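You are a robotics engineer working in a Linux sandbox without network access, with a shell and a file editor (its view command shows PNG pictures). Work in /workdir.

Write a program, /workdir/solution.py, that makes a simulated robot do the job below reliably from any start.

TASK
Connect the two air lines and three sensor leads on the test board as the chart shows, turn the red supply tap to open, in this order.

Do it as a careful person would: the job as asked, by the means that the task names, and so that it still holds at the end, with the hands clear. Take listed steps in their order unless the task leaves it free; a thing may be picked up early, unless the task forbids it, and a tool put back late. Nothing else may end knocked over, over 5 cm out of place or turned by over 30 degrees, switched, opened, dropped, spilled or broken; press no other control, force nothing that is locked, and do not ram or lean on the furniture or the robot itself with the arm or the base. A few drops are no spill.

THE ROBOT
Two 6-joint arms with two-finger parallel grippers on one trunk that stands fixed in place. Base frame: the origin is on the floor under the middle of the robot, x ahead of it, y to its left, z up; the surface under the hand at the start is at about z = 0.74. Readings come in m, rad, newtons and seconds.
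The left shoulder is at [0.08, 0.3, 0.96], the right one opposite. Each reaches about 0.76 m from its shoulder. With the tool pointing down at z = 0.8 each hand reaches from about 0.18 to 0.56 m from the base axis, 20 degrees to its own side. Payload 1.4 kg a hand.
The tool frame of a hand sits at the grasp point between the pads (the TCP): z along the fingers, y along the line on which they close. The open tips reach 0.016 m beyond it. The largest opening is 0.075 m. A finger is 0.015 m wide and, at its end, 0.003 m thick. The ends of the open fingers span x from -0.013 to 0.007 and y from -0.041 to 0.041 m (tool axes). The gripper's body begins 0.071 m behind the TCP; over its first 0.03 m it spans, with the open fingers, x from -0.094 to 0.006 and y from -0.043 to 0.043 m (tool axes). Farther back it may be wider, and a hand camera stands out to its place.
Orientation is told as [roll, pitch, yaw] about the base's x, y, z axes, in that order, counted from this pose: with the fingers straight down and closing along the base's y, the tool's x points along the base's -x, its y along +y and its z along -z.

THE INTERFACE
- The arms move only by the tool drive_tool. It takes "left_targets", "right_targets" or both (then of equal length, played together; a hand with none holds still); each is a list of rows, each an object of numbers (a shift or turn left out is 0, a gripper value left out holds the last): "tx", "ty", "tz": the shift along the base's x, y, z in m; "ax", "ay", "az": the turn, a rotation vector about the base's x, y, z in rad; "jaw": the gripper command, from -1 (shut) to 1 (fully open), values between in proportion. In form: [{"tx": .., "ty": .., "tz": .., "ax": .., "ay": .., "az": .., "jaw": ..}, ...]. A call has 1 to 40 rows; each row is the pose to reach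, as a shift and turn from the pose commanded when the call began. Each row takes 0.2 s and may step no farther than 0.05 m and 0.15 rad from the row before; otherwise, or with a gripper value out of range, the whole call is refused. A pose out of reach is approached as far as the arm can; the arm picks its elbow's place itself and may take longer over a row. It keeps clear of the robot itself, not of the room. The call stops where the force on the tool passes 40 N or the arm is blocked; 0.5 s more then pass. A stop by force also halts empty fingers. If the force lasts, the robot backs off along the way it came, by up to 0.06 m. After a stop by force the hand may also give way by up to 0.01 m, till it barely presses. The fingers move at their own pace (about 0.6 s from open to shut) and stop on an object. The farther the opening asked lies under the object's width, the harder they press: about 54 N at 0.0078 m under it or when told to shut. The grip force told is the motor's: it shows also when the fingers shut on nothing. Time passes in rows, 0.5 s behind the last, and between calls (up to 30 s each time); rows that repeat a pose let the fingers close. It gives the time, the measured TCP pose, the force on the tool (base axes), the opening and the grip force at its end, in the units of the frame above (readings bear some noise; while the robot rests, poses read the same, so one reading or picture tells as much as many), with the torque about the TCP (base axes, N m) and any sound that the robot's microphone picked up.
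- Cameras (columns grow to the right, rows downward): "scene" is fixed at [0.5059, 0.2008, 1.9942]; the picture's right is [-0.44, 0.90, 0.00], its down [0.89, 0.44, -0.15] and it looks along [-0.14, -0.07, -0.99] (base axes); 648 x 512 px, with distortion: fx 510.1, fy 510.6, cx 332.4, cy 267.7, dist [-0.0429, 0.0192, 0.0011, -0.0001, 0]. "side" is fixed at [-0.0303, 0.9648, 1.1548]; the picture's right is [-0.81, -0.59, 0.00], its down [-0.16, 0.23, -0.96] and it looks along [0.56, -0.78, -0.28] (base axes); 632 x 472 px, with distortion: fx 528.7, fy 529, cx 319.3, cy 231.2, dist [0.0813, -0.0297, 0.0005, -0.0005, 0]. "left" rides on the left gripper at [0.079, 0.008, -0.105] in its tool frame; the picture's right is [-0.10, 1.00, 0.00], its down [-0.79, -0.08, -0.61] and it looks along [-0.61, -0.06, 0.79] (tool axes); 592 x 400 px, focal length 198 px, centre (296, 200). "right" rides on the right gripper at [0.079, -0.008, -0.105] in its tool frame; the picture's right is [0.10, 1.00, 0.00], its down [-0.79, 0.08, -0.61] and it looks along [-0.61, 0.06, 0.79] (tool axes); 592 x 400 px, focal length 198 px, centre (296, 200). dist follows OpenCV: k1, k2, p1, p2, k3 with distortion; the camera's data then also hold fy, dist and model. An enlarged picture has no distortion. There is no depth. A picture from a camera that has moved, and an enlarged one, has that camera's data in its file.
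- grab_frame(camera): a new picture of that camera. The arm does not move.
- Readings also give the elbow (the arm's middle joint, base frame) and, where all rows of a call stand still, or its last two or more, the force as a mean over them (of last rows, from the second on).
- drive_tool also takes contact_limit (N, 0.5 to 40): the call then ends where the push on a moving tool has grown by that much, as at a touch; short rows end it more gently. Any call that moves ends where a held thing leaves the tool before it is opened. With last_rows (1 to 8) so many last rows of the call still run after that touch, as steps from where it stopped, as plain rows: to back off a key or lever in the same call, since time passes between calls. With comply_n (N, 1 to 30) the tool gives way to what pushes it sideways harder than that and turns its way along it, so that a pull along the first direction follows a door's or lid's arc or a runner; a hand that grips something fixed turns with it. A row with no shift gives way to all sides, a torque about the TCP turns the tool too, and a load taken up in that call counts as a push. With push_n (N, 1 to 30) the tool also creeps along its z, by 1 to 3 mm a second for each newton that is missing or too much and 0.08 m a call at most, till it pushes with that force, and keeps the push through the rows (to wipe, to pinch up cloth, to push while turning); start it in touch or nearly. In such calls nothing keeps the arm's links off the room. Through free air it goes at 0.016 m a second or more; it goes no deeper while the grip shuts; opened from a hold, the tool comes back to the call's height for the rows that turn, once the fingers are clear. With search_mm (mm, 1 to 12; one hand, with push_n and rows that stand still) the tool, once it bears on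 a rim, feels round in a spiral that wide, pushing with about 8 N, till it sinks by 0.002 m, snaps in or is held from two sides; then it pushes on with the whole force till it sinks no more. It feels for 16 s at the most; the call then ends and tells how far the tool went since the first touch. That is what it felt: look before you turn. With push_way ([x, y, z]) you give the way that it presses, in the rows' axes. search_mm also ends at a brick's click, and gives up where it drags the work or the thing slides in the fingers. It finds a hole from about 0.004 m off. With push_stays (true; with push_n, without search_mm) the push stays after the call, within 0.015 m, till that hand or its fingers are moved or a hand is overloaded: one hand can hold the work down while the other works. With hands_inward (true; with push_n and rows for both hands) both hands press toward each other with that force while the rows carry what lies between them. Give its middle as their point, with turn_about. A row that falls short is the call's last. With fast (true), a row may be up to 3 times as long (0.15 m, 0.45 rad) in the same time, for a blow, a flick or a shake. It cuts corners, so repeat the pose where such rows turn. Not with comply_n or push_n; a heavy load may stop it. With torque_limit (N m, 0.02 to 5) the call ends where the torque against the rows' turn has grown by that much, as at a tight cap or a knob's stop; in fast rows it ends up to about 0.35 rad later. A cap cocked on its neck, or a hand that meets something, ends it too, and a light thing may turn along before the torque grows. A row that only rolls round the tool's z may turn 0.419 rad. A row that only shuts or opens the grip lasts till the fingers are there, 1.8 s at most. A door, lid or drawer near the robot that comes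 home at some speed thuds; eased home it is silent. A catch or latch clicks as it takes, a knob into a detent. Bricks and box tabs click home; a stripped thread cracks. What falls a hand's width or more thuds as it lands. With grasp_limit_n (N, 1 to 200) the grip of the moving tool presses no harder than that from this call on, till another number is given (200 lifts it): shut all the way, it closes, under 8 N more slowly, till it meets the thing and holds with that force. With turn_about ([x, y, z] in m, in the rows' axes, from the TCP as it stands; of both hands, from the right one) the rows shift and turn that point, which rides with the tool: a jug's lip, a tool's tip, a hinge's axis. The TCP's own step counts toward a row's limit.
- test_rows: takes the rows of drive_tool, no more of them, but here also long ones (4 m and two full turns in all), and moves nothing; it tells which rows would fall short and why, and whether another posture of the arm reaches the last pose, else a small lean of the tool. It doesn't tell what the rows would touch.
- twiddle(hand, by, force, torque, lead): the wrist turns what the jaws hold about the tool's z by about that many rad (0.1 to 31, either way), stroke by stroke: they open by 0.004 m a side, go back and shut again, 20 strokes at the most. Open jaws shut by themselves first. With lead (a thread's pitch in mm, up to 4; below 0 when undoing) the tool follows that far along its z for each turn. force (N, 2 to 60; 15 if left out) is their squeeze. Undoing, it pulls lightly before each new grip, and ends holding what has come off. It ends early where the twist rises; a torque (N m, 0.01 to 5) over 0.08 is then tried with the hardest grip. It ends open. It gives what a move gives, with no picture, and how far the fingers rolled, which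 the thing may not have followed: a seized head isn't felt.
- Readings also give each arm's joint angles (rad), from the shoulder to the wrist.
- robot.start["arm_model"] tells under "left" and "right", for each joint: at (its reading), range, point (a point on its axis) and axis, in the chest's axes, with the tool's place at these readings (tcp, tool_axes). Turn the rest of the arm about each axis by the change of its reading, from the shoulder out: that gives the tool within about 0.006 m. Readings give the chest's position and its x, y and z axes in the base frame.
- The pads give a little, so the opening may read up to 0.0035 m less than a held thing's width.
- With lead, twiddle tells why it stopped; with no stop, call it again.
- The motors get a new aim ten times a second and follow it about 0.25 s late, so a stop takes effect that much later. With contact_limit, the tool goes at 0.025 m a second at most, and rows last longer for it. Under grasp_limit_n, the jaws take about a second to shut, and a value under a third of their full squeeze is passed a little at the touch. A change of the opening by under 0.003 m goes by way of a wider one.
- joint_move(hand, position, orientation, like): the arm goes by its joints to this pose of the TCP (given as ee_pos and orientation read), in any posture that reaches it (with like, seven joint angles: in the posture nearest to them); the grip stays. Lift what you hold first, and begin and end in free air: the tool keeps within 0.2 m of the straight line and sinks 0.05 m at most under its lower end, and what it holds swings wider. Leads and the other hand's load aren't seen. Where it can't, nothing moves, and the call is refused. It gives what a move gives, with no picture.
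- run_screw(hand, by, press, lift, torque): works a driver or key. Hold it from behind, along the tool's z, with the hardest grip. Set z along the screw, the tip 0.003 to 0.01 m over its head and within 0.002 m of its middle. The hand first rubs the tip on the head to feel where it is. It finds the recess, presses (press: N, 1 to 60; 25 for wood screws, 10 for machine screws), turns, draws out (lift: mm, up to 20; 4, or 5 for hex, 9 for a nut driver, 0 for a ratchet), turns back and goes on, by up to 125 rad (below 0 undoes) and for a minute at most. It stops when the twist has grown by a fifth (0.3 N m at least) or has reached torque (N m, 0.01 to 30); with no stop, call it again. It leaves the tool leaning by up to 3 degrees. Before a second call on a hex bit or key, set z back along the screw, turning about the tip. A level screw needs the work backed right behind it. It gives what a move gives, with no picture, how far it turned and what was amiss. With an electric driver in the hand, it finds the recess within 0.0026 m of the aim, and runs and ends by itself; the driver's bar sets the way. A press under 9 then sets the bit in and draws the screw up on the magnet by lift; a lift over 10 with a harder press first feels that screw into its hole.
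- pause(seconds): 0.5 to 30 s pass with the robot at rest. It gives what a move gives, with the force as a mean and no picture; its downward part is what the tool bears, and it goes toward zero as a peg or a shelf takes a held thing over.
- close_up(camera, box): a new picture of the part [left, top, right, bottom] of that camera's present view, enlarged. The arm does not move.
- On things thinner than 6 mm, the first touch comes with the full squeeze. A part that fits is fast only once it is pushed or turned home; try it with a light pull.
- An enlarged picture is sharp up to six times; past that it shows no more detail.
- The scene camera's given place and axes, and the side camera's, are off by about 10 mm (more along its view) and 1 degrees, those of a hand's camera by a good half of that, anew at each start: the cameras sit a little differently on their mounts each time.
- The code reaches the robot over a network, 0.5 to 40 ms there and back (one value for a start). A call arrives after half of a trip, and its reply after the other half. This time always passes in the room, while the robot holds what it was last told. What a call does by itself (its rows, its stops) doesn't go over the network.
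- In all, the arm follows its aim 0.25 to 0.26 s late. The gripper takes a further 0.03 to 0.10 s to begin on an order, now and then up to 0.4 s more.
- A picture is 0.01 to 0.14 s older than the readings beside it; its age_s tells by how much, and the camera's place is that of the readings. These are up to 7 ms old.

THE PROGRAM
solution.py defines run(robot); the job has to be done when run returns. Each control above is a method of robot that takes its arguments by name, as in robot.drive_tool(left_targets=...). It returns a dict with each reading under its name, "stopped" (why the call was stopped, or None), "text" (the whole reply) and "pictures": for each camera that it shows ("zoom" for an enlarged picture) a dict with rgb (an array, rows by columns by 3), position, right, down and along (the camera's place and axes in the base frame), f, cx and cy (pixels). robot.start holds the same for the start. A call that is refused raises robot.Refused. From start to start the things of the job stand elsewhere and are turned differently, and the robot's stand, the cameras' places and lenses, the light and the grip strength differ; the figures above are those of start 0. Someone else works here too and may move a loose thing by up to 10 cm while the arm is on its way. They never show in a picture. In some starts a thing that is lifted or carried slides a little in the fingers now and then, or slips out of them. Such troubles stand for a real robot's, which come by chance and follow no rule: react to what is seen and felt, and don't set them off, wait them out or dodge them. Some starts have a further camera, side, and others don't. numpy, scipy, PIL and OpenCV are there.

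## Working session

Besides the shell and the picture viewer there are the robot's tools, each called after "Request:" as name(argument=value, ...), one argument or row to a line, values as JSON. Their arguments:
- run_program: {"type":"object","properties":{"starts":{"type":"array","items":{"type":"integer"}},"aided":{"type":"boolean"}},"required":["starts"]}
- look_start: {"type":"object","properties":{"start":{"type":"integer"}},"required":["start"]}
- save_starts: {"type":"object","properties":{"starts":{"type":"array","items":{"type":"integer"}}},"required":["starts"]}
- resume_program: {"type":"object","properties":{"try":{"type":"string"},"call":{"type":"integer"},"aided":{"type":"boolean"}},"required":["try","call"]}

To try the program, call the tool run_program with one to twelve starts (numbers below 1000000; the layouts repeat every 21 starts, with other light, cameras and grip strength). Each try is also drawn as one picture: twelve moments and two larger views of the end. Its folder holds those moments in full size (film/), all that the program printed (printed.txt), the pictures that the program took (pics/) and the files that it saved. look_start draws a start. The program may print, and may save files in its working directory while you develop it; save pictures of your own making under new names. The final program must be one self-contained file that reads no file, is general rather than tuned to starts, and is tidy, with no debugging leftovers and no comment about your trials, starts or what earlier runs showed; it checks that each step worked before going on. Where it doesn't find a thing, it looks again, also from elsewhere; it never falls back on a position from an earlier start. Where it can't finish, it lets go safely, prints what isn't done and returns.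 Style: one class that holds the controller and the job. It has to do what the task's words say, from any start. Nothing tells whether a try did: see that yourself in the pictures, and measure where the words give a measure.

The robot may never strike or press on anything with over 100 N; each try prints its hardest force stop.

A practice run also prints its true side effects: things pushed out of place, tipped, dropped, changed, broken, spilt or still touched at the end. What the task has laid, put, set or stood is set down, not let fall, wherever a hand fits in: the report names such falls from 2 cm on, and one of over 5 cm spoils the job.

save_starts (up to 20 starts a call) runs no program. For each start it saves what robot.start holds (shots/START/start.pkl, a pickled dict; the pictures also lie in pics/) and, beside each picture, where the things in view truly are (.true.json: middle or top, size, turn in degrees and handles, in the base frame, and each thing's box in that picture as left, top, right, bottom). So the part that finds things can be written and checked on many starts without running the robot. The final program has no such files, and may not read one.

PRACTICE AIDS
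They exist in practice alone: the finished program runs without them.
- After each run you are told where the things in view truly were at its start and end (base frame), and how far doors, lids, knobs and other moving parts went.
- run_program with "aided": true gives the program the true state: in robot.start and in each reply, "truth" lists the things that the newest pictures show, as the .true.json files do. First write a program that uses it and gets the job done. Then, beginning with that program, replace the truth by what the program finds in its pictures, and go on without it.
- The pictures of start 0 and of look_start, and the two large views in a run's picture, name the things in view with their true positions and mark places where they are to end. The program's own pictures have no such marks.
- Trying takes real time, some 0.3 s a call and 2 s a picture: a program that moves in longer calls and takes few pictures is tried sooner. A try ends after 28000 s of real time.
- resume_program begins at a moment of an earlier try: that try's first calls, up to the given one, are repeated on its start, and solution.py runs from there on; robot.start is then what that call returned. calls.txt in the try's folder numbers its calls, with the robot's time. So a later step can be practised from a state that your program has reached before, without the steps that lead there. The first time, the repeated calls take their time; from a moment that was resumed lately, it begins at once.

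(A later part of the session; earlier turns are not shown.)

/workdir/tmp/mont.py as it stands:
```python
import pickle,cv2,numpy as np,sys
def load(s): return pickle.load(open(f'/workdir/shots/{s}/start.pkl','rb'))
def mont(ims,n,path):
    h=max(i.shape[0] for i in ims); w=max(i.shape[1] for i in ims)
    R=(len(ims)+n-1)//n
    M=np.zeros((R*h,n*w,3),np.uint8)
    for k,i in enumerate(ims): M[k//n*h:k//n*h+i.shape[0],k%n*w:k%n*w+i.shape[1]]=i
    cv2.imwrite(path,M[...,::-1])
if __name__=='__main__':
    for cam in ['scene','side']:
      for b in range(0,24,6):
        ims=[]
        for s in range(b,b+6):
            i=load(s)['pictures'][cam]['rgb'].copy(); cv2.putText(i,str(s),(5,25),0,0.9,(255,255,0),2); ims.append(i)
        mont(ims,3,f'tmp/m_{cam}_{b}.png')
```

```bash
cd /workdir/runs/003_start0; ls . pics film; cat calls.txt | cut -c1-200; grep -v -E "^(chest|right_elbow|left_elbow)" printed.txt | cut -c1-260 | head -70; grep -E "^(##|ERR)" printed.txt; tail -1 printed.txt | cut -c1-700
```

```text
.:
calls.txt
film
film.png
log.pkl
pics
printed.txt
solution.py

film:
00_0s.png
01_0s.png
02_5s.png
03_5s.png
04_12s.png
05_12s.png
06_17s.png
07_17s.png
08_23s.png
09_23s.png
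10_23s.png
11_23s.png

pics:
000_left.json
000_left.png
000_right.json
000_right.png
000_scene.json
000_scene.png
000_side.json
000_side.png
003_left.json
003_left.png
004_zoom.json
004_zoom.png
005_zoom.json
005_zoom.png
008_zoom.json
008_zoom.png
013_zoom.json
013_zoom.png
017_zoom.json
017_zoom.png
022_zoom.json
022_zoom.png
023_zoom.json
023_zoom.png
024_zoom.json
024_zoom.png
1 1.9 s drive_tool
2 3.4 s drive_tool
3 3.4 s grab_frame
4 3.5 s close_up
5 3.5 s close_up
6 5.4 s drive_tool
7 5.4 s close_up
8 6.9 s drive_tool
9 10.2 s drive_tool
10 11.7 s drive_tool
11 11.7 s close_up
12 14.0 s drive_tool
13 16.7 s drive_tool
14 16.7 s close_up
15 18.2 s drive_tool
16 20.9 s drive_tool
17 22.6 s drive_tool
18 22.6 s close_up
19 22.6 s close_up
20 22.6 s close_up
21 22.7 s test_rows
## drive_tool {} [] 1.34
clock: 1.9
left_ee_pos: [0.3595, 0.2794, 0.8582]
left_orientation: [-0.007, -0.412, -0.011]
left_wrist_force: [5.1, 0.5, 0.0]
left_mean force: [3.38, 0.73, 0.07]
left_torque: [-0.03, 0.1, -0.03]
left_width: 0.075
left_gripper_force: 0.0
left_joint angles: [0.07, 0.026, 0.0, 2.316, 0.387, 1.588, 0.056]
right_ee_pos: [0.3586, -0.4954, 0.8863]
right_orientation: [-0.005, -0.014, -0.019]
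right_wrist_force: [0.5, 0.3, -1.4]
right_mean force: [0.19, 0.06, -0.02]
right_torque: [-0.01, 0.01, -0.01]
right_width: 0.0748
right_gripper_force: 0.0
right_joint angles: [-0.522, 0.503, 0.0, 1.566, 1.058, 1.569, -0.501]
left joints allow a turn about the tool's z of: [2.269, -2.094]
ERR [-0.5 -0.6 -1.8] [-0.36  1.4  -0.8 ]
## drive_tool {} [] 1.23
clock: 3.4
left_ee_pos: [0.392, 0.2601, 0.8074]
left_orientation: [-0.005, -0.466, 0.005]
left_wrist_force: [0.3, 0.2, 1.0]
left_mean force: [0.44, 0.74, 1.98]
left_torque: [-0.05, 0.1, -0.1]
left_width: 0.075
left_gripper_force: 0.1
left_joint angles: [0.131, 0.244, 0.0, 2.328, 0.105, 1.627, 0.122]
right_ee_pos: [0.3586, -0.4954, 0.8863]
right_orientation: [-0.005, -0.014, -0.019]
right_wrist_force: [-0.1, -0.4, 0.0]
right_mean force: [0.31, -0.05, -0.24]
right_torque: [0.03, 0.02, 0.02]
right_width: 0.0748
right_gripper_force: 0.0
right_joint angles: [-0.522, 0.503, 0.0, 1.566, 1.058, 1.569, -0.501]
left joints allow a turn about the tool's z of: [2.269, -1.92]
ERR [2.  0.1 7.4] [-0.25 -1.7   0.16]
## grab_frame {'camera': 'left'} ['left'] 0.9
taken
## close_up {'camera': 'left', 'box': [148, 100, 444, 300]} ['zoom'] 0.77
2.00 times; it has an f, cx and cy of its own
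## close_up {'camera': 'left', 'box': [246, 130, 345, 197]} ['zoom'] 0.66
5.97 times; it has an f, cx and cy of its own
## drive_tool {} [] 1.56
clock: 5.4
left_ee_pos: [0.3869, 0.1186, 0.7971]
left_orientation: [-0.01, -0.44, -0.003]
left_wrist_force: [-3.7, 2.9, 1.0]
left_mean force: [-3.37, 2.59, 0.83]
left_torque: [-0.05, -0.04, -0.06]
left_width: 0.075
left_gripper_force: 0.1
left_joint angles: [0.546, 0.422, 0.0, 2.107, 0.225, 1.784, 0.497]
right_ee_pos: [0.3586, -0.4954, 0.8863]
right_orientation: [-0.005, -0.014, -0.019]
right_wrist_force: [0.6, 0.0, 1.0]
right_mean force: [0.22, -0.03, 0.13]
right_torque: [0.01, 0.02, 0.02]
right_width: 0.0748
right_gripper_force: 0.1
right_joint angles: [-0.522, 0.503, 0.0, 1.566, 1.058, 1.569, -0.501]
left joints allow a turn about the tool's z of: [2.618, -1.571]
ERR [-3.1 -1.4 -2.9] [-0.52 -0.21 -0.41]
## close_up {'camera': 'left', 'box': [148, 100, 444, 300]} ['zoom'] 1.39
2.00 times; it has an f, cx and cy of its own
## drive_tool {} [] 1.22
clock: 6.9
## drive_tool {} [] 1.34
ERR [-0.5 -0.6 -1.8] [-0.36  1.4  -0.8 ]
## drive_tool {} [] 1.23
ERR [2.  0.1 7.4] [-0.25 -1.7   0.16]
## grab_frame {'camera': 'left'} ['left'] 0.9
## close_up {'camera': 'left', 'box': [148, 100, 444, 300]} ['zoom'] 0.77
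## close_up {'camera': 'left', 'box': [246, 130, 345, 197]} ['zoom'] 0.66
## drive_tool {} [] 1.56
ERR [-3.1 -1.4 -2.9] [-0.52 -0.21 -0.41]
## close_up {'camera': 'left', 'box': [148, 100, 444, 300]} ['zoom'] 1.39
## drive_tool {} [] 1.22
ERR [ -2.6   1.7 -13. ] [1.21 1.91 0.25]
## drive_tool {} [] 2.58
ERR [ 2.3  0.5 13.2] [ 0.98 -1.91  1.62]
## drive_tool {} [] 1.36
ERR [-7.5  1.1 -0.7] [-0.8   1.69  0.39]
## close_up {'camera': 'left', 'box': [196, 60, 396, 260]} ['zoom'] 1.44
## drive_tool {} [] 1.89
ERR [ 0.1  0.5 -1.9] [0.62 1.23 0.86]
## drive_tool {} [] 2.33
ERR [-1.7 -0.2  5.7] [ 0.16 -1.3   0.19]
## close_up {'camera': 'right', 'box': [148, 100, 444, 300]} ['zoom'] 1.27
## drive_tool {} [] 1.05
ERR [ -2.4  -2.8 -16.1] [-1.73  1.1  -0.15]
## drive_tool {} [] 1.59
ERR [ 4.2  0.5 19.4] [ 0.58 -2.23 -1.87]
## drive_tool {} [] 1.04
ERR [ 2.5 -1.6  4.5] [-0.4   0.18 -0.66]
## close_up {'camera': 'right', 'box': [196, 60, 396, 260]} ['zoom'] 1.19
## close_up {'camera': 'scene', 'box': [170, 240, 420, 400]} ['zoom'] 0.97
## close_up {'camera': 'side', 'box': [230, 200, 460, 360]} ['zoom'] 0.94
{'stopped': None, 'text': "left hand would fall short: row 1 (row 1: the arm can't take that pose from this posture; short by 0.168 m and 0.0 rad; no clear posture reaches the last pose from here)", 'left hand would fall short': "row 1 (row 1: the arm can't take that pose from this posture; short by 0.168 m and 0.0 rad; no clear posture reaches the last pose from here)", 'truth': [{'name': 'blue air line', 'centre': [0.287, 0.486, 0.744], 'corners': [[0.228, 0.524, 0.743], [0.214, 0.474, 0.742], [0.373, 0.442, 0.747], [0.384, 0.491, 0.747]], 'top_z': 0.747}, {'name': 'blue air plug', 'centre': [0.411, 0.485, 0.747], 'size': [0.015, 0.015, 0.06], 'yaw': -102.0, 'tilt': 90, 'foot_top_z':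 [0.74
```

View /workdir/runs/003_start0/film.png

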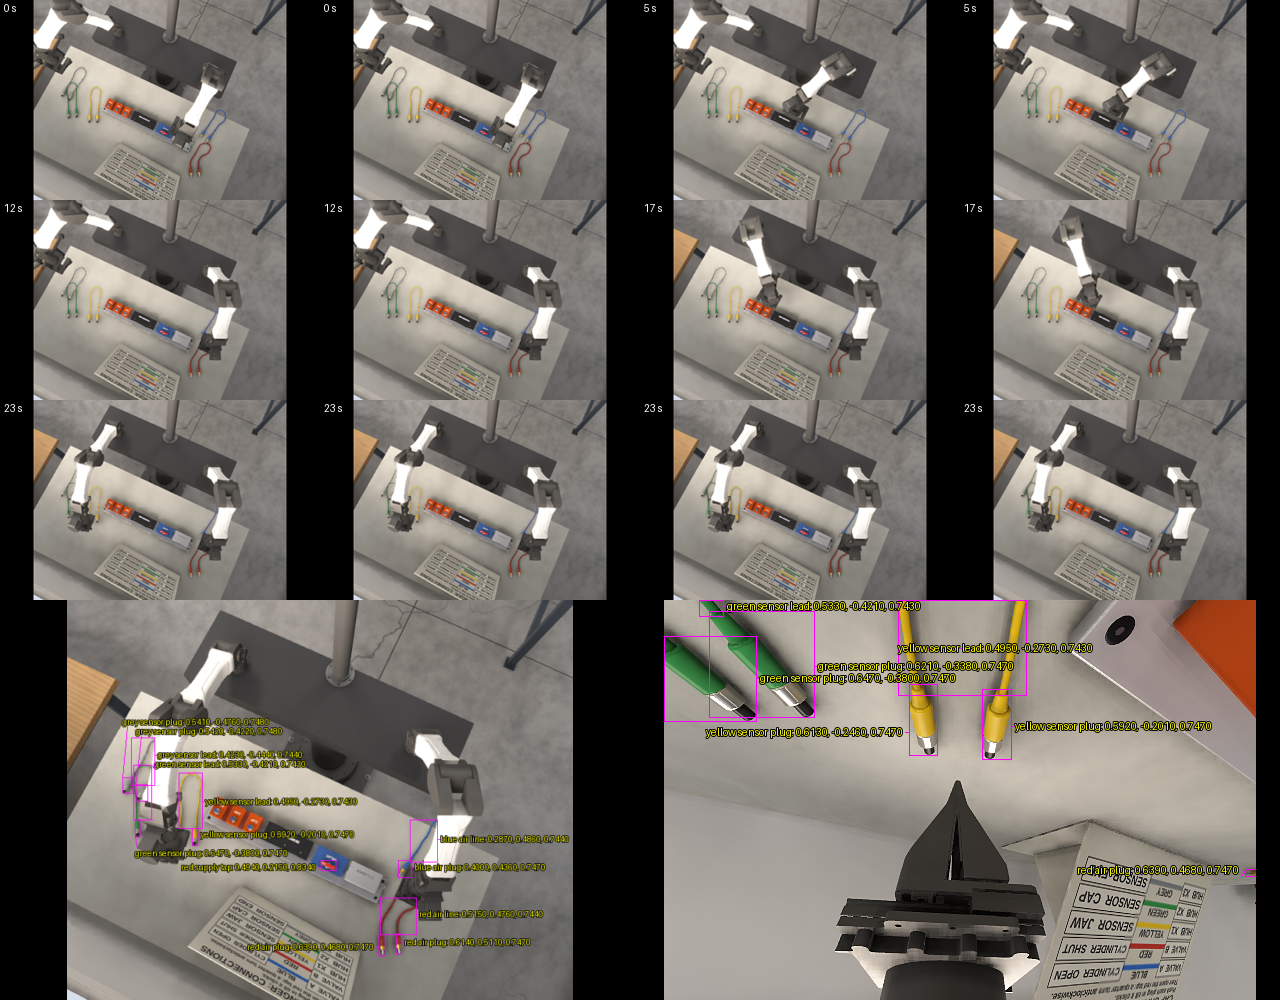

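```bash
cd /workdir; cat > tmp/mp.py <<'E'
import sys,cv2,numpy as np,os
# usage: mp.py out ncols scale files...
out,n,sc=sys.argv[1],int(sys.argv[2]),float(sys.argv[3]); ims=[]
for f in sys.argv[4:]:
    i=cv2.imread(f); i=cv2.resize(i,None,fx=sc,fy=sc,interpolation=cv2.INTER_AREA if sc<1 else cv2.INTER_CUBIC); cv2.putText(i,os.path.basename(f)[:-4],(3,14),0,0.5,(0,255,255),1); ims.append(i)
h=max(i.shape[0] for i in ims); w=max(i.shape[1] for i in ims)
M=np.zeros(((len(ims)+n-1)//n*h,n*w,3),np.uint8)
for k,i in enumerate(ims): M[k//n*h:k//n*h+i.shape[0],k%n*w:k%n*w+i.shape[1]]=i
cv2.imwrite(out,M)
E
cd runs/003_start0/pics; python3 /workdir/tmp/mp.py /workdir/tmp/a.png 3 1 003_left.png *zoom.png; cat 004_zoom.json 005_zoom.json 013_zoom.json 023_zoom.json; python3 -c "
import cv2,glob
for f in sorted(glob.glob('*zoom.png')): print(f,cv2.imread(f).shape)"
```

```text
{"position": [0.2742, 0.2689, 0.8655], "right": [0.0832, 0.9957, 0.0388], "down": [0.4286, -0.0708, 0.9007], "along": [0.8996, -0.0583, -0.4327], "f": 396.6, "cx": 296.0, "cy": 200.0, "age_s": 0.048}{"position": [0.2743, 0.2689, 0.8655], "right": [0.0832, 0.9957, 0.0388], "down": [0.4285, -0.0708, 0.9007], "along": [0.8996, -0.0583, -0.4327], "f": 1183.9, "cx": 299.0, "cy": 417.9, "age_s": 0.025}{"position": [0.3189, 0.4707, 0.8913], "right": [0.09, 0.996, 0.0012], "down": [0.691, -0.0633, 0.72], "along": [0.7172, -0.0639, -0.6939], "f": 396.6, "cx": 296.0, "cy": 280.0, "age_s": 0.03}{"position": [0.5059, 0.2008, 1.9942], "right": [-0.4423, 0.8969, 0.0], "down": [0.8861, 0.437, -0.1542], "along": [-0.1383, -0.0682, -0.988], "f": 1315.2, "cx": 421.2, "cy": 121.1, "age_s": 0.025}004_zoom.png (400, 592, 3)
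005_zoom.png (400, 592, 3)
008_zoom.png (400, 592, 3)
013_zoom.png (400, 592, 3)
017_zoom.png (400, 592, 3)
022_zoom.png (400, 592, 3)
023_zoom.png (513, 648, 3)
024_zoom.png (472, 632, 3)
```

View /workdir/tmp/a.png

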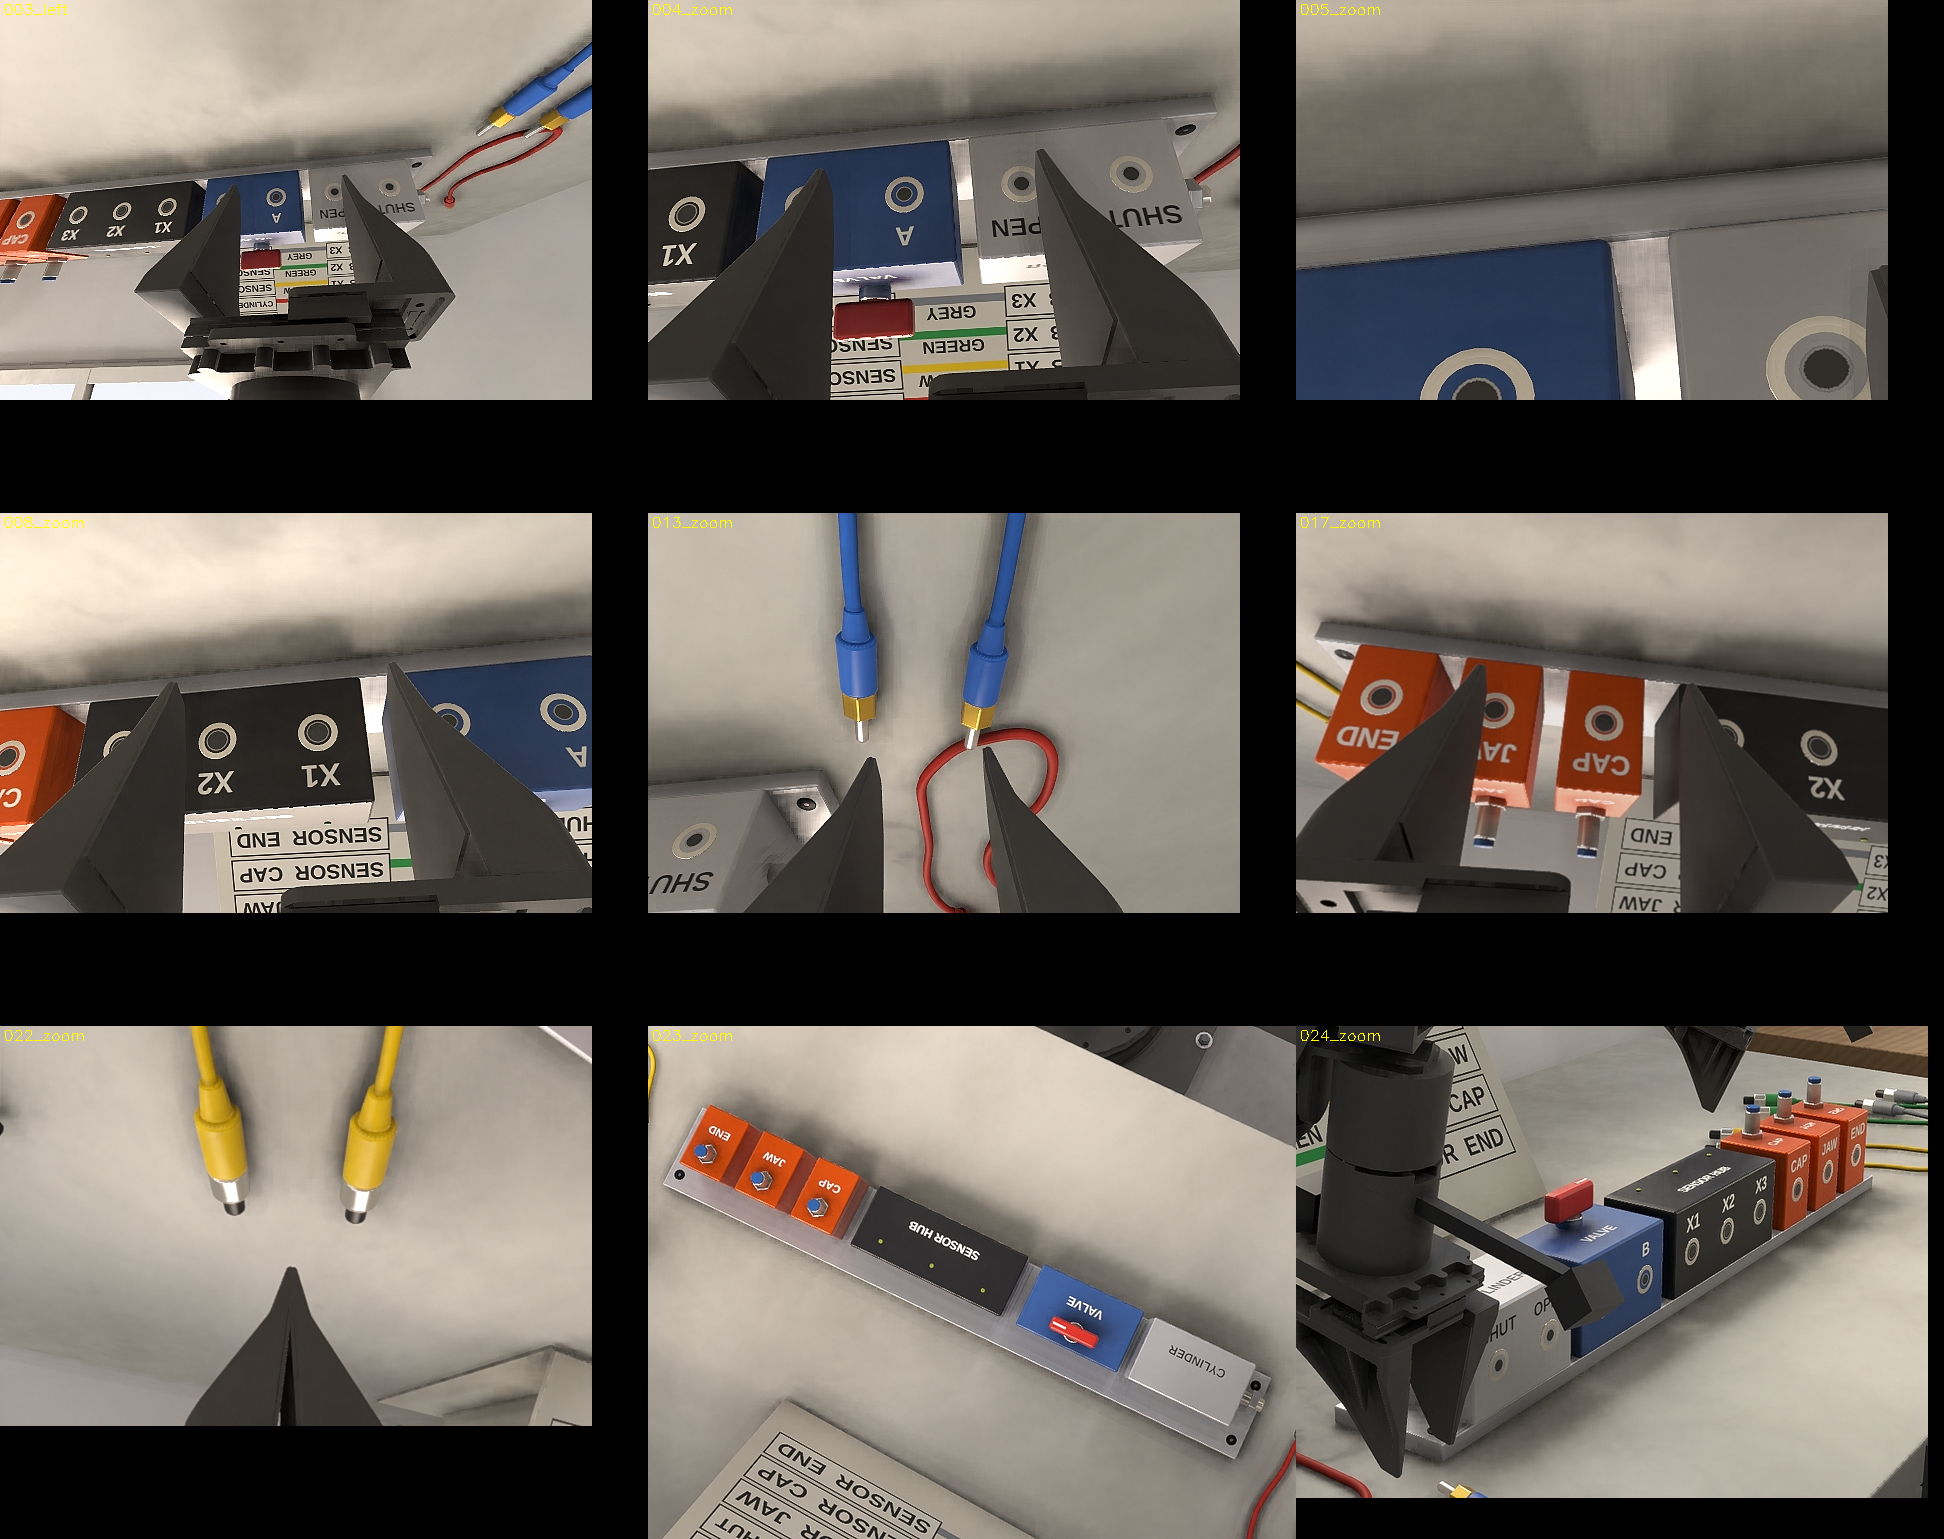

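```bash
cd /workdir; cat > tmp/kin.py <<'E'
import numpy as np
from scipy.spatial.transform import Rotation as Rot
R0=np.diag([-1.,1,-1])
def rotm(v):
    a=np.linalg.norm(v)
    if a<1e-12: return np.eye(3)
    x,y,z=v/a; K=np.array([[0,-z,y],[z,0,-x],[-y,x,0]])
    return np.eye(3)+np.sin(a)*K+(1-np.cos(a))*K@K
def rotv(R): return Rot.from_matrix(R).as_rotvec()
IDX=[0,1,3,4,5,6]
class Kin:
    def __init__(s,start,h):
        m=start['arm_model'][h]; c=np.array(start['chest position'])
        s.at=np.array(m['at'])[IDX]; s.ax=np.array(m['axis'])[IDX]; s.ax/=np.linalg.norm(s.ax,axis=1)[:,None]
        s.pt=np.array(m['point'])[IDX]+c; s.rng=np.array(m['range'])[IDX]
        s.p=np.array(m['tcp'])+c; s.R=Rot.from_matrix(np.array(m['tool_axes']).T).as_matrix()
    def fk(s,q):
        R=np.eye(3); t=np.zeros(3); A=[];P=[]
        for i in range(6):
            A.append(R@s.ax[i]); P.append(R@s.pt[i]+t)
            Ri=rotm(s.ax[i]*(q[i]-s.at[i])); t=t+R@(s.pt[i]-Ri@s.pt[i]); R=R@Ri
        p=R@s.p+t; A=np.array(A);P=np.array(P)
        return p,R@s.R,np.vstack([np.cross(A,p-P).T,A.T])
    def ik(s,p,R,q=None,n=40):
        q=s.at.copy() if q is None else np.array(q,float)
        for _ in range(n):
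            pp,RR,J=s.fk(q); e=np.r_[p-pp,rotv(R@RR.T)]
            if np.abs(e).max()<1e-6: break
            d=np.linalg.solve(J.T@J+1e-5*np.eye(6),J.T@e); q=np.clip(q+d*min(1,0.4/np.abs(d).max()),*s.rng.T)
        return q,np.linalg.norm(e[:3])+0.2*np.linalg.norm(e[3:])
def pose(r,h): return np.array(r[h+'_ee_pos']), Rot.from_euler('xyz',r[h+'_orientation']).as_matrix()@R0
def ori(pitch,yaw=0,roll=0): return Rot.from_euler('z',yaw,degrees=True).as_matrix()@Rot.from_euler('x',roll,degrees=True).as_matrix()@Rot.from_euler('y',-pitch,degrees=True).as_matrix()@R0
E
cat > tmp/an1.py <<'E'
import sys; sys.path.insert(0,'/workdir/tmp')
from kin import *; import pickle
np.set_printoptions(precision=4,suppress=True,linewidth=200)
st=pickle.load(open('shots/0/start.pkl','rb')); log=pickle.load(open('runs/003_start0/log.pkl','rb'))
K={h:Kin(st,h) for h in ['left','right']}; cmd={h:pose(st,h) for h in K}; qp={h:K[h].at for h in K}
for n,k,r in log:
    if n!='drive_tool': continue
    h='left' if 'left_targets' in k else 'right'; row=k[h+'_targets'][-1]; v=np.array([row[a] for a in ['tx','ty','tz','ax','ay','az']])
    cmd[h]=(cmd[h][0]+v[:3],rotm(v[3:])@cmd[h][1])
    q=np.array(r[h+'_joint angles'])[IDX]; p,R,J=K[h].fk(q); pm,Rm=pose(r,h)
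    qc,e=K[h].ik(*cmd[h],q); qm,_=K[h].ik(pm,Rm,q)
    tau=J.T@np.r_[r[h+'_wrist_force'],r[h+'_torque']]
    print(h,'fkerr',(p-pm)*1000,'\n  dq',qm-qp[h],'\n  qc-q',qc-qm,'\n  tau',tau); qp[h]=qm
E
python3 tmp/an1.py
```

```text
left fkerr [ 0.2952 -0.0028  0.0907] 
  dq [ 0.0627 -0.4391  0.6798 -0.649   0.0083  0.0669] 
  qc-q [ 0.0041 -0.0202  0.0188 -0.0221  0.0147  0.0131] 
  tau [-0.225  -0.4152 -1.7488 -1.1033  0.0954 -0.0391]
left fkerr [0.7429 0.1085 0.2885] 
  dq [ 0.0616  0.2177  0.0132 -0.282   0.0396  0.0681] 
  qc-q [ 0.0058  0.0162  0.0066 -0.0154  0.0162  0.0109] 
  tau [ 0.0215 -0.2637 -0.2695 -0.0397 -0.0582 -0.075 ]
left fkerr [-0.1788  0.0842 -0.0342] 
  dq [ 0.4141  0.1786 -0.2228  0.1189  0.1567  0.3763] 
  qc-q [ 0.0003  0.0201 -0.022   0.0227  0.0183  0.0129] 
  tau [-0.2166  0.3461  1.5786  0.9939  0.0896 -0.159 ]
left fkerr [-0.2026  0.1696 -0.2171] 
  dq [-0.0042 -0.0836 -0.1298  0.2615  0.009   0.0045] 
  qc-q [-0.0001 -0.0208 -0.0124  0.0137  0.0157  0.0088] 
  tau [-0.1221  0.6641  0.4456 -0.0011 -0.0431 -0.0499]
left fkerr [0.1921 0.0905 0.3787] 
  dq [-0.9641  0.098  -0.2732  0.3165 -0.2863 -0.8923] 
  qc-q [-0.0013  0.0217 -0.0206  0.0141 -0.0126 -0.0137] 
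  tau [-0.1516  0.6057  1.9009  1.3227  0.0978  0.1434]
left fkerr [ 0.3033  0.0586 -0.3417] 
  dq [ 0.0083  0.2097 -0.0112 -0.1277 -0.0056 -0.0124] 
  qc-q [ 0.0093  0.0156 -0.0178 -0.0153 -0.0108 -0.0101] 
  tau [-0.0304  0.5163  1.4337  1.0368  0.031   0.1232]
right fkerr [ 0.5078 -0.2375  0.3501] 
  dq [ 0.5142 -0.5005  0.7297 -0.6291 -0.0168  0.4866] 
  qc-q [ 0.0068 -0.0207  0.0176 -0.0185  0.0188  0.0154] 
  tau [-0.1213 -0.2879 -1.2128 -0.7778  0.0475 -0.0706]
right fkerr [ 0.1436 -0.1612 -0.5264] 
  dq [ 0.7095  0.524  -0.4004 -0.0718  0.3061  0.6624] 
  qc-q [ 0.002   0.0205 -0.0175  0.0114  0.0159  0.0166] 
  tau [-0.5135  0.702   1.9545  1.2162  0.1387 -0.1931]
right fkerr [ 0.2587 -0.2612 -0.0117] 
  dq [-0.0044 -0.0589 -0.1384  0.2512 -0.0011  0.0025] 
  qc-q [-0.0012 -0.018  -0.0218  0.0195  0.0037  0.0142] 
  tau [ 0.0438  1.0869  0.8198  0.1445 -0.0794 -0.0471]
right fkerr [ 0.0752  0.2557 -0.1622] 
  dq [-0.5563  0.3222 -0.647   0.1635 -0.216  -0.4891] 
  qc-q [-0.0002  0.0263 -0.0233  0.0162 -0.0163 -0.0116] 
  tau [-0.3003  1.6107  2.8386  2.1176  0.1377 -0.0339]
right fkerr [ 0.013 -0.334  0.326] 
  dq [ 0.0051  0.3544 -0.293  -0.0161 -0.1444 -0.3358] 
  qc-q [ 0.0033  0.0294 -0.0156  0.0059 -0.0181 -0.0196] 
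  tau [-0.1402  1.6615  2.9025  2.5384  0.0543  0.1387]
```

```bash
cd /workdir; cat > tmp/base.py <<'E'
import pickle,time,cv2
np.set_printoptions(precision=4,suppress=True,linewidth=200)
class C:
    def __init__(s,robot):
        s.r=robot; s.last=robot.start; s.log=[]
        s.K={h:Kin(robot.start,h) for h in ['left','right']}
        s.cmd={h:pose(robot.start,h) for h in s.K}
    def call(s,name,tag='',**k):
        r=getattr(s.r,name)(**k)
        if 'left_ee_pos' in r: s.last=r
        s.log.append(dict(name=name,tag=tag,k=k,r=r,last={a:b for a,b in s.last.items() if a!='pictures'},cmd=dict(s.cmd))); return r
    def q(s,h):
        q=np.array(s.last[h+'_joint angles'])[IDX]
        return s.K[h].ik(*pose(s.last,h),q)[0]
    def go(s,h,p,R,jaw=None,hold=1,tag='',step=0.03,**k):
        p0,Rc=s.cmd[h]; d=np.array(p)-p0; w=rotv(R@Rc.T)
        n=int(max(np.linalg.norm(d)/step,np.linalg.norm(w)/0.1))+1
        rows=[dict(zip(['tx','ty','tz','ax','ay','az'],map(float,np.r_[d,w]*(i+1)/n))) for i in range(n)]
        if jaw is not None:
            for r in rows: r['jaw']=jaw
        rows+=[rows[-1]]*hold
        s.cmd[h]=(np.array(p,float),R)
        r=s.call('drive_tool',tag,**{h+'_targets':rows},**k)
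        if r['stopped']: print('STOP',tag,r['stopped'])
        return r
    def zoom(s,h,z,c=(296,200),tag=''):
        w,hh=296/z,200/z
        return s.call('close_up',tag,camera=h,box=[int(round(v)) for v in (c[0]-w,c[1]-hh,c[0]+w,c[1]+hh)])['pictures']['zoom']
    def save(s): pickle.dump(s.log,open('log.pkl','wb'))
E
cat tmp/kin.py tmp/base.py > solution.py; cat >> solution.py <<'E'
def run(robot):
    c=C(robot); h='left'
    for j in [1,0,-0.4,-1]:
        c.go(h,*c.cmd[h],jaw=j,hold=3); c.zoom(h,3,(296,200),'finger')
    c.go(h,[0.42,0.28,0.88],ori(35))
    for y in [0.30,0.22,0.14,0.06]:
        c.go(h,[0.42,y,0.87],ori(35)); c.call('grab_frame','board',camera=h); c.zoom(h,2.5,(296,140),'board')
    c.go(h,[0.37,0.2,0.82],ori(25)); c.go(h,[0.40,0.2,0.795],ori(25))
    K=c.K[h]; qc,_=K.ik(*c.cmd[h],c.q(h))
    sg=np.array([1,-1,1,1,1,1.])
    for d in [0.01]*6+[0.003]*5+[-0.01]*6+[-0.003]*5+[0.03,0.005,0.005,0.001,0.001,0.001,0.001,0.002,-0.04,0.04,-0.045,0.048]:
        qc=qc+d*sg; p,R,_=K.fk(qc); c.go(h,p,R,tag='id',hold=0); c.zoom(h,1.5,tag='id')
    c.call('pause','id',seconds=3)
    c.go(h,[0.36,0.4,0.88],ori(15))
    h='right'
    for j in [1,0,-0.4,-1]:
        c.go(h,*c.cmd[h],jaw=j,hold=3); c.zoom(h,3,(296,200),'finger')
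    c.go(h,[0.42,-0.3,0.88],ori(35))
    for y in [-0.15,-0.07,0.01,0.08]:
        c.go(h,[0.42,y,0.87],ori(35)); c.call('grab_frame','board',camera=h); c.zoom(h,2.5,(296,140),'board')
    c.save()
E
```

```text
(no output)
```

Request:
run_program(
  starts=[4],
)

```text
start 4: the program ran to its end; ended at 64 s after 114 calls; force stops 0; side effects: none; picture: runs/004_start4/film.png
truly, at the start (base frame, m): blue air line middle [0.276, 0.385, 0.744]; blue air plug middle [0.399, 0.404, 0.747], turned -93.0 degrees; blue air plug middle [0.396, 0.355, 0.747], turned -93.0 degrees; red air line middle [0.407, 0.531, 0.744]; red air plug middle [0.522, 0.577, 0.747], turned -80.0 degrees; red air plug middle [0.531, 0.527, 0.747], turned -80.0 degrees; yellow sensor lead middle [0.304, -0.284, 0.743]; yellow sensor plug middle [0.408, -0.221, 0.747], turned -70.0 degrees; yellow sensor plug middle [0.425, -0.268, 0.747], turned -70.0 degrees; green sensor lead middle [0.403, -0.313, 0.744]; green sensor plug middle [0.525, -0.307, 0.747], turned -99.0 degrees; green sensor plug middle [0.516, -0.357, 0.747], turned -100.0 degrees; grey sensor lead middle [0.544, -0.376, 0.743]; grey sensor plug middle [0.65, -0.339, 0.747], turned -130.0 degrees; grey sensor plug middle [0.618, -0.377, 0.747], turned -130.0 degrees; red supply tap middle [0.494, 0.215, 0.834], turned to 0.0 degrees (shut 0.0, open 90.0)
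truly, at the end (base frame, m): blue air line middle [0.276, 0.385, 0.744]; blue air plug middle [0.399, 0.404, 0.747], turned -93.0 degrees; blue air plug middle [0.396, 0.355, 0.747], turned -93.0 degrees; red air line middle [0.407, 0.531, 0.744]; red air plug middle [0.522, 0.577, 0.747], turned -80.0 degrees; red air plug middle [0.531, 0.527, 0.747], turned -80.0 degrees; yellow sensor lead middle [0.304, -0.284, 0.743]; yellow sensor plug middle [0.408, -0.221, 0.747], turned -70.0 degrees; yellow sensor plug middle [0.425, -0.268, 0.747], turned -70.0 degrees; green sensor lead middle [0.403, -0.313, 0.744]; green sensor plug middle [0.525, -0.307, 0.747], turned -99.0 degrees; green sensor plug middle [0.516, -0.357, 0.747], turned -100.0 degrees; grey sensor lead middle [0.544, -0.376, 0.743]; grey sensor plug middle [0.65, -0.339, 0.747], turned -130.0 degrees; grey sensor plug middle [0.618, -0.377, 0.747], turned -130.0 degrees; red supply tap middle [0.494, 0.215, 0.834], turned to 0.0 degrees (shut 0.0, open 90.0)
truly, parts that move: red supply tap turns from 0 (shut) to 90 (open) degrees: 0 at the start, 0 to 0 on the way, 0 at the end
```

```bash
cd /workdir; cat > tmp/an2.py <<'E'
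import sys; sys.path.insert(0,'/workdir/tmp')
from kin import *; import pickle,cv2
from mont import mont
np.set_printoptions(precision=1,suppress=True,linewidth=200)
st=pickle.load(open('shots/4/start.pkl','rb')); log=pickle.load(open('runs/004_start4/log.pkl','rb'))
K={h:Kin(st,h) for h in ['left','right']}; qp=None
for e in log:
    if e['name'] not in('drive_tool','pause') or e['tag']!='id': continue
    h='left'; r=e['r']
    q=np.array(r[h+'_joint angles'])[IDX]; p,R,J=K[h].fk(q); pm,Rm=pose(r,h)
    qc,_=K[h].ik(*e['cmd'][h],q); qm,_=K[h].ik(pm,Rm,q)
    if qp is None: qp=qm; qcp=qc
    print('%5.1f'%((qc-qcp)[0]*1000),'dq',(qm-qp)*1000,'lag',(qc-qm)*1000,'F',r[h+'_wrist_force'],r[h+'_torque']); qp=qm; qcp=qc
mont([list(e['r']['pictures'].values())[0]['rgb'] for e in log if e['tag']=='board'][1::2]+[list(e['r']['pictures'].values())[0]['rgb'] for e in log if e['tag']=='board'][0:8:4]+[list(e['r']['pictures'].values())[0]['rgb'] for e in log if e['tag']=='finger'][0:4:3],3,'tmp/a.png')
E
python3 tmp/an2.py
```

```text
  0.0 dq [0. 0. 0. 0. 0. 0.] lag [  1.1  15.3 -21.6  -1.8   0.2  -2.2] F [-1.1, 0.9, 0.5] [0.01, 0.06, 0.03]
 10.0 dq [ 4.2  1.  -0.5  0.1  1.8  2.1] lag [  6.9   4.2 -11.1   8.1   8.4   5.7] F [-1.3, 1.0, -0.2] [-0.04, 0.04, -0.02]
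 10.0 dq [13.7 -1.4  0.3  1.2  6.8  3.4] lag [ 3.2 -4.3 -1.3 16.9 11.6 12.3] F [0.9, 0.8, -0.9] [-0.04, -0.04, -0.06]
 10.0 dq [ 2.5 -1.6  1.8 -0.6  4.8  3.2] lag [ 10.7 -12.7   6.9  27.6  16.8  19.1] F [3.5, -0.7, -1.4] [-0.04, -0.05, -0.11]
 10.0 dq [ 8.4 -0.1 10.6 15.4 10.1 11.2] lag [ 12.3 -22.6   6.4  22.2  16.7  17.8] F [4.4, -0.2, -1.6] [-0.02, -0.04, -0.1]
 10.0 dq [ 12.2 -13.5  14.8   7.2   8.4   9.7] lag [ 10.  -19.1   1.5  25.   18.3  18.1] F [4.3, -0.3, -1.8] [-0.04, -0.04, -0.09]
  3.0 dq [ 1.4  0.6 -0.6  2.3  6.   6.3] lag [ 11.7 -22.7   5.1  25.7  15.2  14.8] F [3.4, -0.5, -1.8] [-0.05, -0.04, -0.06]
  3.0 dq [ 4.4  0.9 -0.3  2.5  2.7  1.8] lag [ 10.3 -26.7   8.4  26.2  15.6  16.1] F [4.0, -0.3, -2.3] [-0.01, -0.02, -0.07]
  3.0 dq [ 3.  -5.5  4.1  4.4  2.8 -0.5] lag [ 10.3 -24.2   7.3  24.7  15.8  19.6] F [4.4, -0.9, -2.1] [-0.06, 0.01, -0.08]
  3.0 dq [ 1.7 -3.5  5.9  1.7  2.4  2.2] lag [ 11.6 -23.7   4.3  26.   16.4  20.4] F [4.8, 0.5, -1.7] [-0.08, 0.01, -0.09]
  3.0 dq [ 1.4 -2.3  1.   7.6  4.9  5. ] lag [ 13.2 -24.4   6.3  21.4  14.5  18.4] F [3.8, 0.0, -2.2] [-0.08, -0.08, -0.06]
-10.0 dq [-1.  -0.3  1.  -0.5  0.3  1. ] lag [  4.2 -14.1  -4.6  11.9   4.1   7.4] F [1.3, -1.1, -2.0] [-0.01, -0.05, 0.01]
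-10.0 dq [-4.3  2.4 -2.8  2.3 -0.8  0. ] lag [ -1.6  -6.5 -11.8  -0.4  -5.1  -2.6] F [-1.8, 0.2, -0.6] [0.02, -0.04, 0.03]
-10.0 dq [-4.8 -0.9 -2.  -3.6 -5.9 -2.7] lag [ -6.8   4.4 -19.8  -6.9  -9.2 -10. ] F [-2.6, 0.0, -0.6] [0.03, 0.0, 0.07]
-10.0 dq [-4.6  0.4 -7.5 -3.6 -2.7 -3.9] lag [-12.1  14.1 -22.2 -13.2 -16.6 -16. ] F [-3.2, -0.3, 0.6] [0.0, 0.05, 0.07]
-10.0 dq [-14.3   6.3 -16.3  -1.9 -11.7  -8.5] lag [ -7.9  17.8 -16.  -21.3 -14.9 -17.6] F [-3.4, 0.9, 2.1] [0.04, 0.06, 0.05]
-10.0 dq [-13.8   7.6  -6.3 -12.  -14.7 -16.1] lag [ -4.1  20.2 -19.7 -19.3 -10.2 -11.5] F [-3.4, 0.8, 1.8] [0.07, 0.03, 0.09]
 -3.0 dq [-1.4 10.  -7.4 -1.7 -3.6 -4.9] lag [ -5.7  13.2 -15.3 -20.6  -9.6  -9.6] F [-3.8, 0.7, 1.4] [-0.01, 0.06, 0.08]
 -3.0 dq [ 0.6  1.3 -1.4 -1.6  1.2  1.3] lag [ -9.3  14.9 -16.9 -21.9 -13.8 -13.9] F [-3.1, -0.1, 0.1] [0.05, 0.02, 0.07]
 -3.0 dq [-5.1  3.7 -7.1 -1.8 -6.  -3.6] lag [ -7.2  14.2 -12.9 -23.2 -10.8 -13.3] F [-3.1, 0.4, 1.5] [0.03, 0.03, 0.06]
 -3.0 dq [-0.9  0.4 -2.  -9.5 -4.9 -1.3] lag [ -9.3  16.8 -13.9 -16.7  -8.9 -15. ] F [-3.0, 0.6, 1.4] [0.09, 0.01, 0.08]
 -3.0 dq [ 0.8  4.5  1.6 -2.2  2.1  3.1] lag [-13.1  15.3 -18.5 -17.5 -14.  -21.1] F [-3.5, 0.5, 1.0] [0.04, 0.06, 0.09]
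 30.0 dq [ 5.7 -1.5  1.1  0.8  1.2  0.7] lag [ 11.1 -13.1  10.4  11.7  14.7   8.2] F [2.5, -0.2, -0.4] [0.01, 0.01, -0.04]
  5.0 dq [ 6.1 -0.5  6.2  1.3  5.2  1. ] lag [ 10.  -17.6   9.2  15.4  14.5  12.2] F [2.4, -0.5, -2.0] [-0.05, -0.01, -0.06]
  5.0 dq [ 2.8 -0.5 12.4 -1.4  3.1 -0.6] lag [ 12.3 -22.1   1.7  21.9  16.4  17.8] F [3.6, -0.7, -1.4] [-0.05, -0.02, -0.06]
  1.0 dq [ 2.8  0.6 -1.6  2.8  5.4  2. ] lag [ 10.4 -23.7   4.4  20.1  12.   16.9] F [4.5, -0.8, -2.3] [-0.04, -0.03, -0.07]
  1.0 dq [ 1.8 -1.5  2.2 -2.4  1.3  1.4] lag [  9.7 -23.2   3.2  23.4  11.7  16.5] F [4.1, -0.5, -1.5] [-0.05, -0.06, -0.05]
  1.0 dq [ 0.1 -0.3  0.4 -0.1  0.   0.1] lag [ 10.6 -24.    3.8  24.6  12.7  17.4] F [4.1, -0.3, -1.3] [-0.02, -0.02, -0.11]
  1.0 dq [ 1.3  1.4 -1.5  0.3  0.5  1.2] lag [ 10.3 -26.3   6.3  25.2  13.2  17.2] F [3.3, 0.1, -2.8] [-0.09, -0.03, -0.07]
  2.0 dq [ 5.4 -0.   1.   2.4  3.7  1.8] lag [  6.8 -28.3   7.3  24.8  11.5  17.3] F [2.7, -0.2, -1.7] [-0.07, -0.03, -0.07]
-40.0 dq [-29.7   1.7 -13.1  -1.3 -12.2  -9.7] lag [ -3.5  10.  -19.6 -13.9 -16.3 -12.9] F [-2.7, 1.1, 0.4] [0.01, 0.1, 0.05]
 40.0 dq [24.1 -1.9 19.5  0.1  5.4  3.3] lag [ 12.4 -28.1   0.9  26.   18.3  23.8] F [3.1, -0.9, -2.8] [-0.05, -0.02, -0.06]
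-45.0 dq [-25.6   2.1 -25.5  -7.1  -9.4  -6.4] lag [ -7.   14.9 -18.6 -11.8 -17.3 -14.8] F [-3.8, 1.2, 1.3] [0.03, 0.06, 0.05]
 48.0 dq [37.1 -5.8 23.7 13.4 10.6 14.4] lag [  3.9 -27.4   5.7  22.8  20.1  18.8] F [3.9, -0.5, -3.0] [-0.05, -0.1, -0.13]
  0.0 dq [ 2.6 -4.5  3.2  1.5  6.4  5.2] lag [  1.4 -22.8   2.5  21.3  13.7  13.6] F [3.9, -0.7, -2.0] [-0.01, -0.03, -0.09]
```

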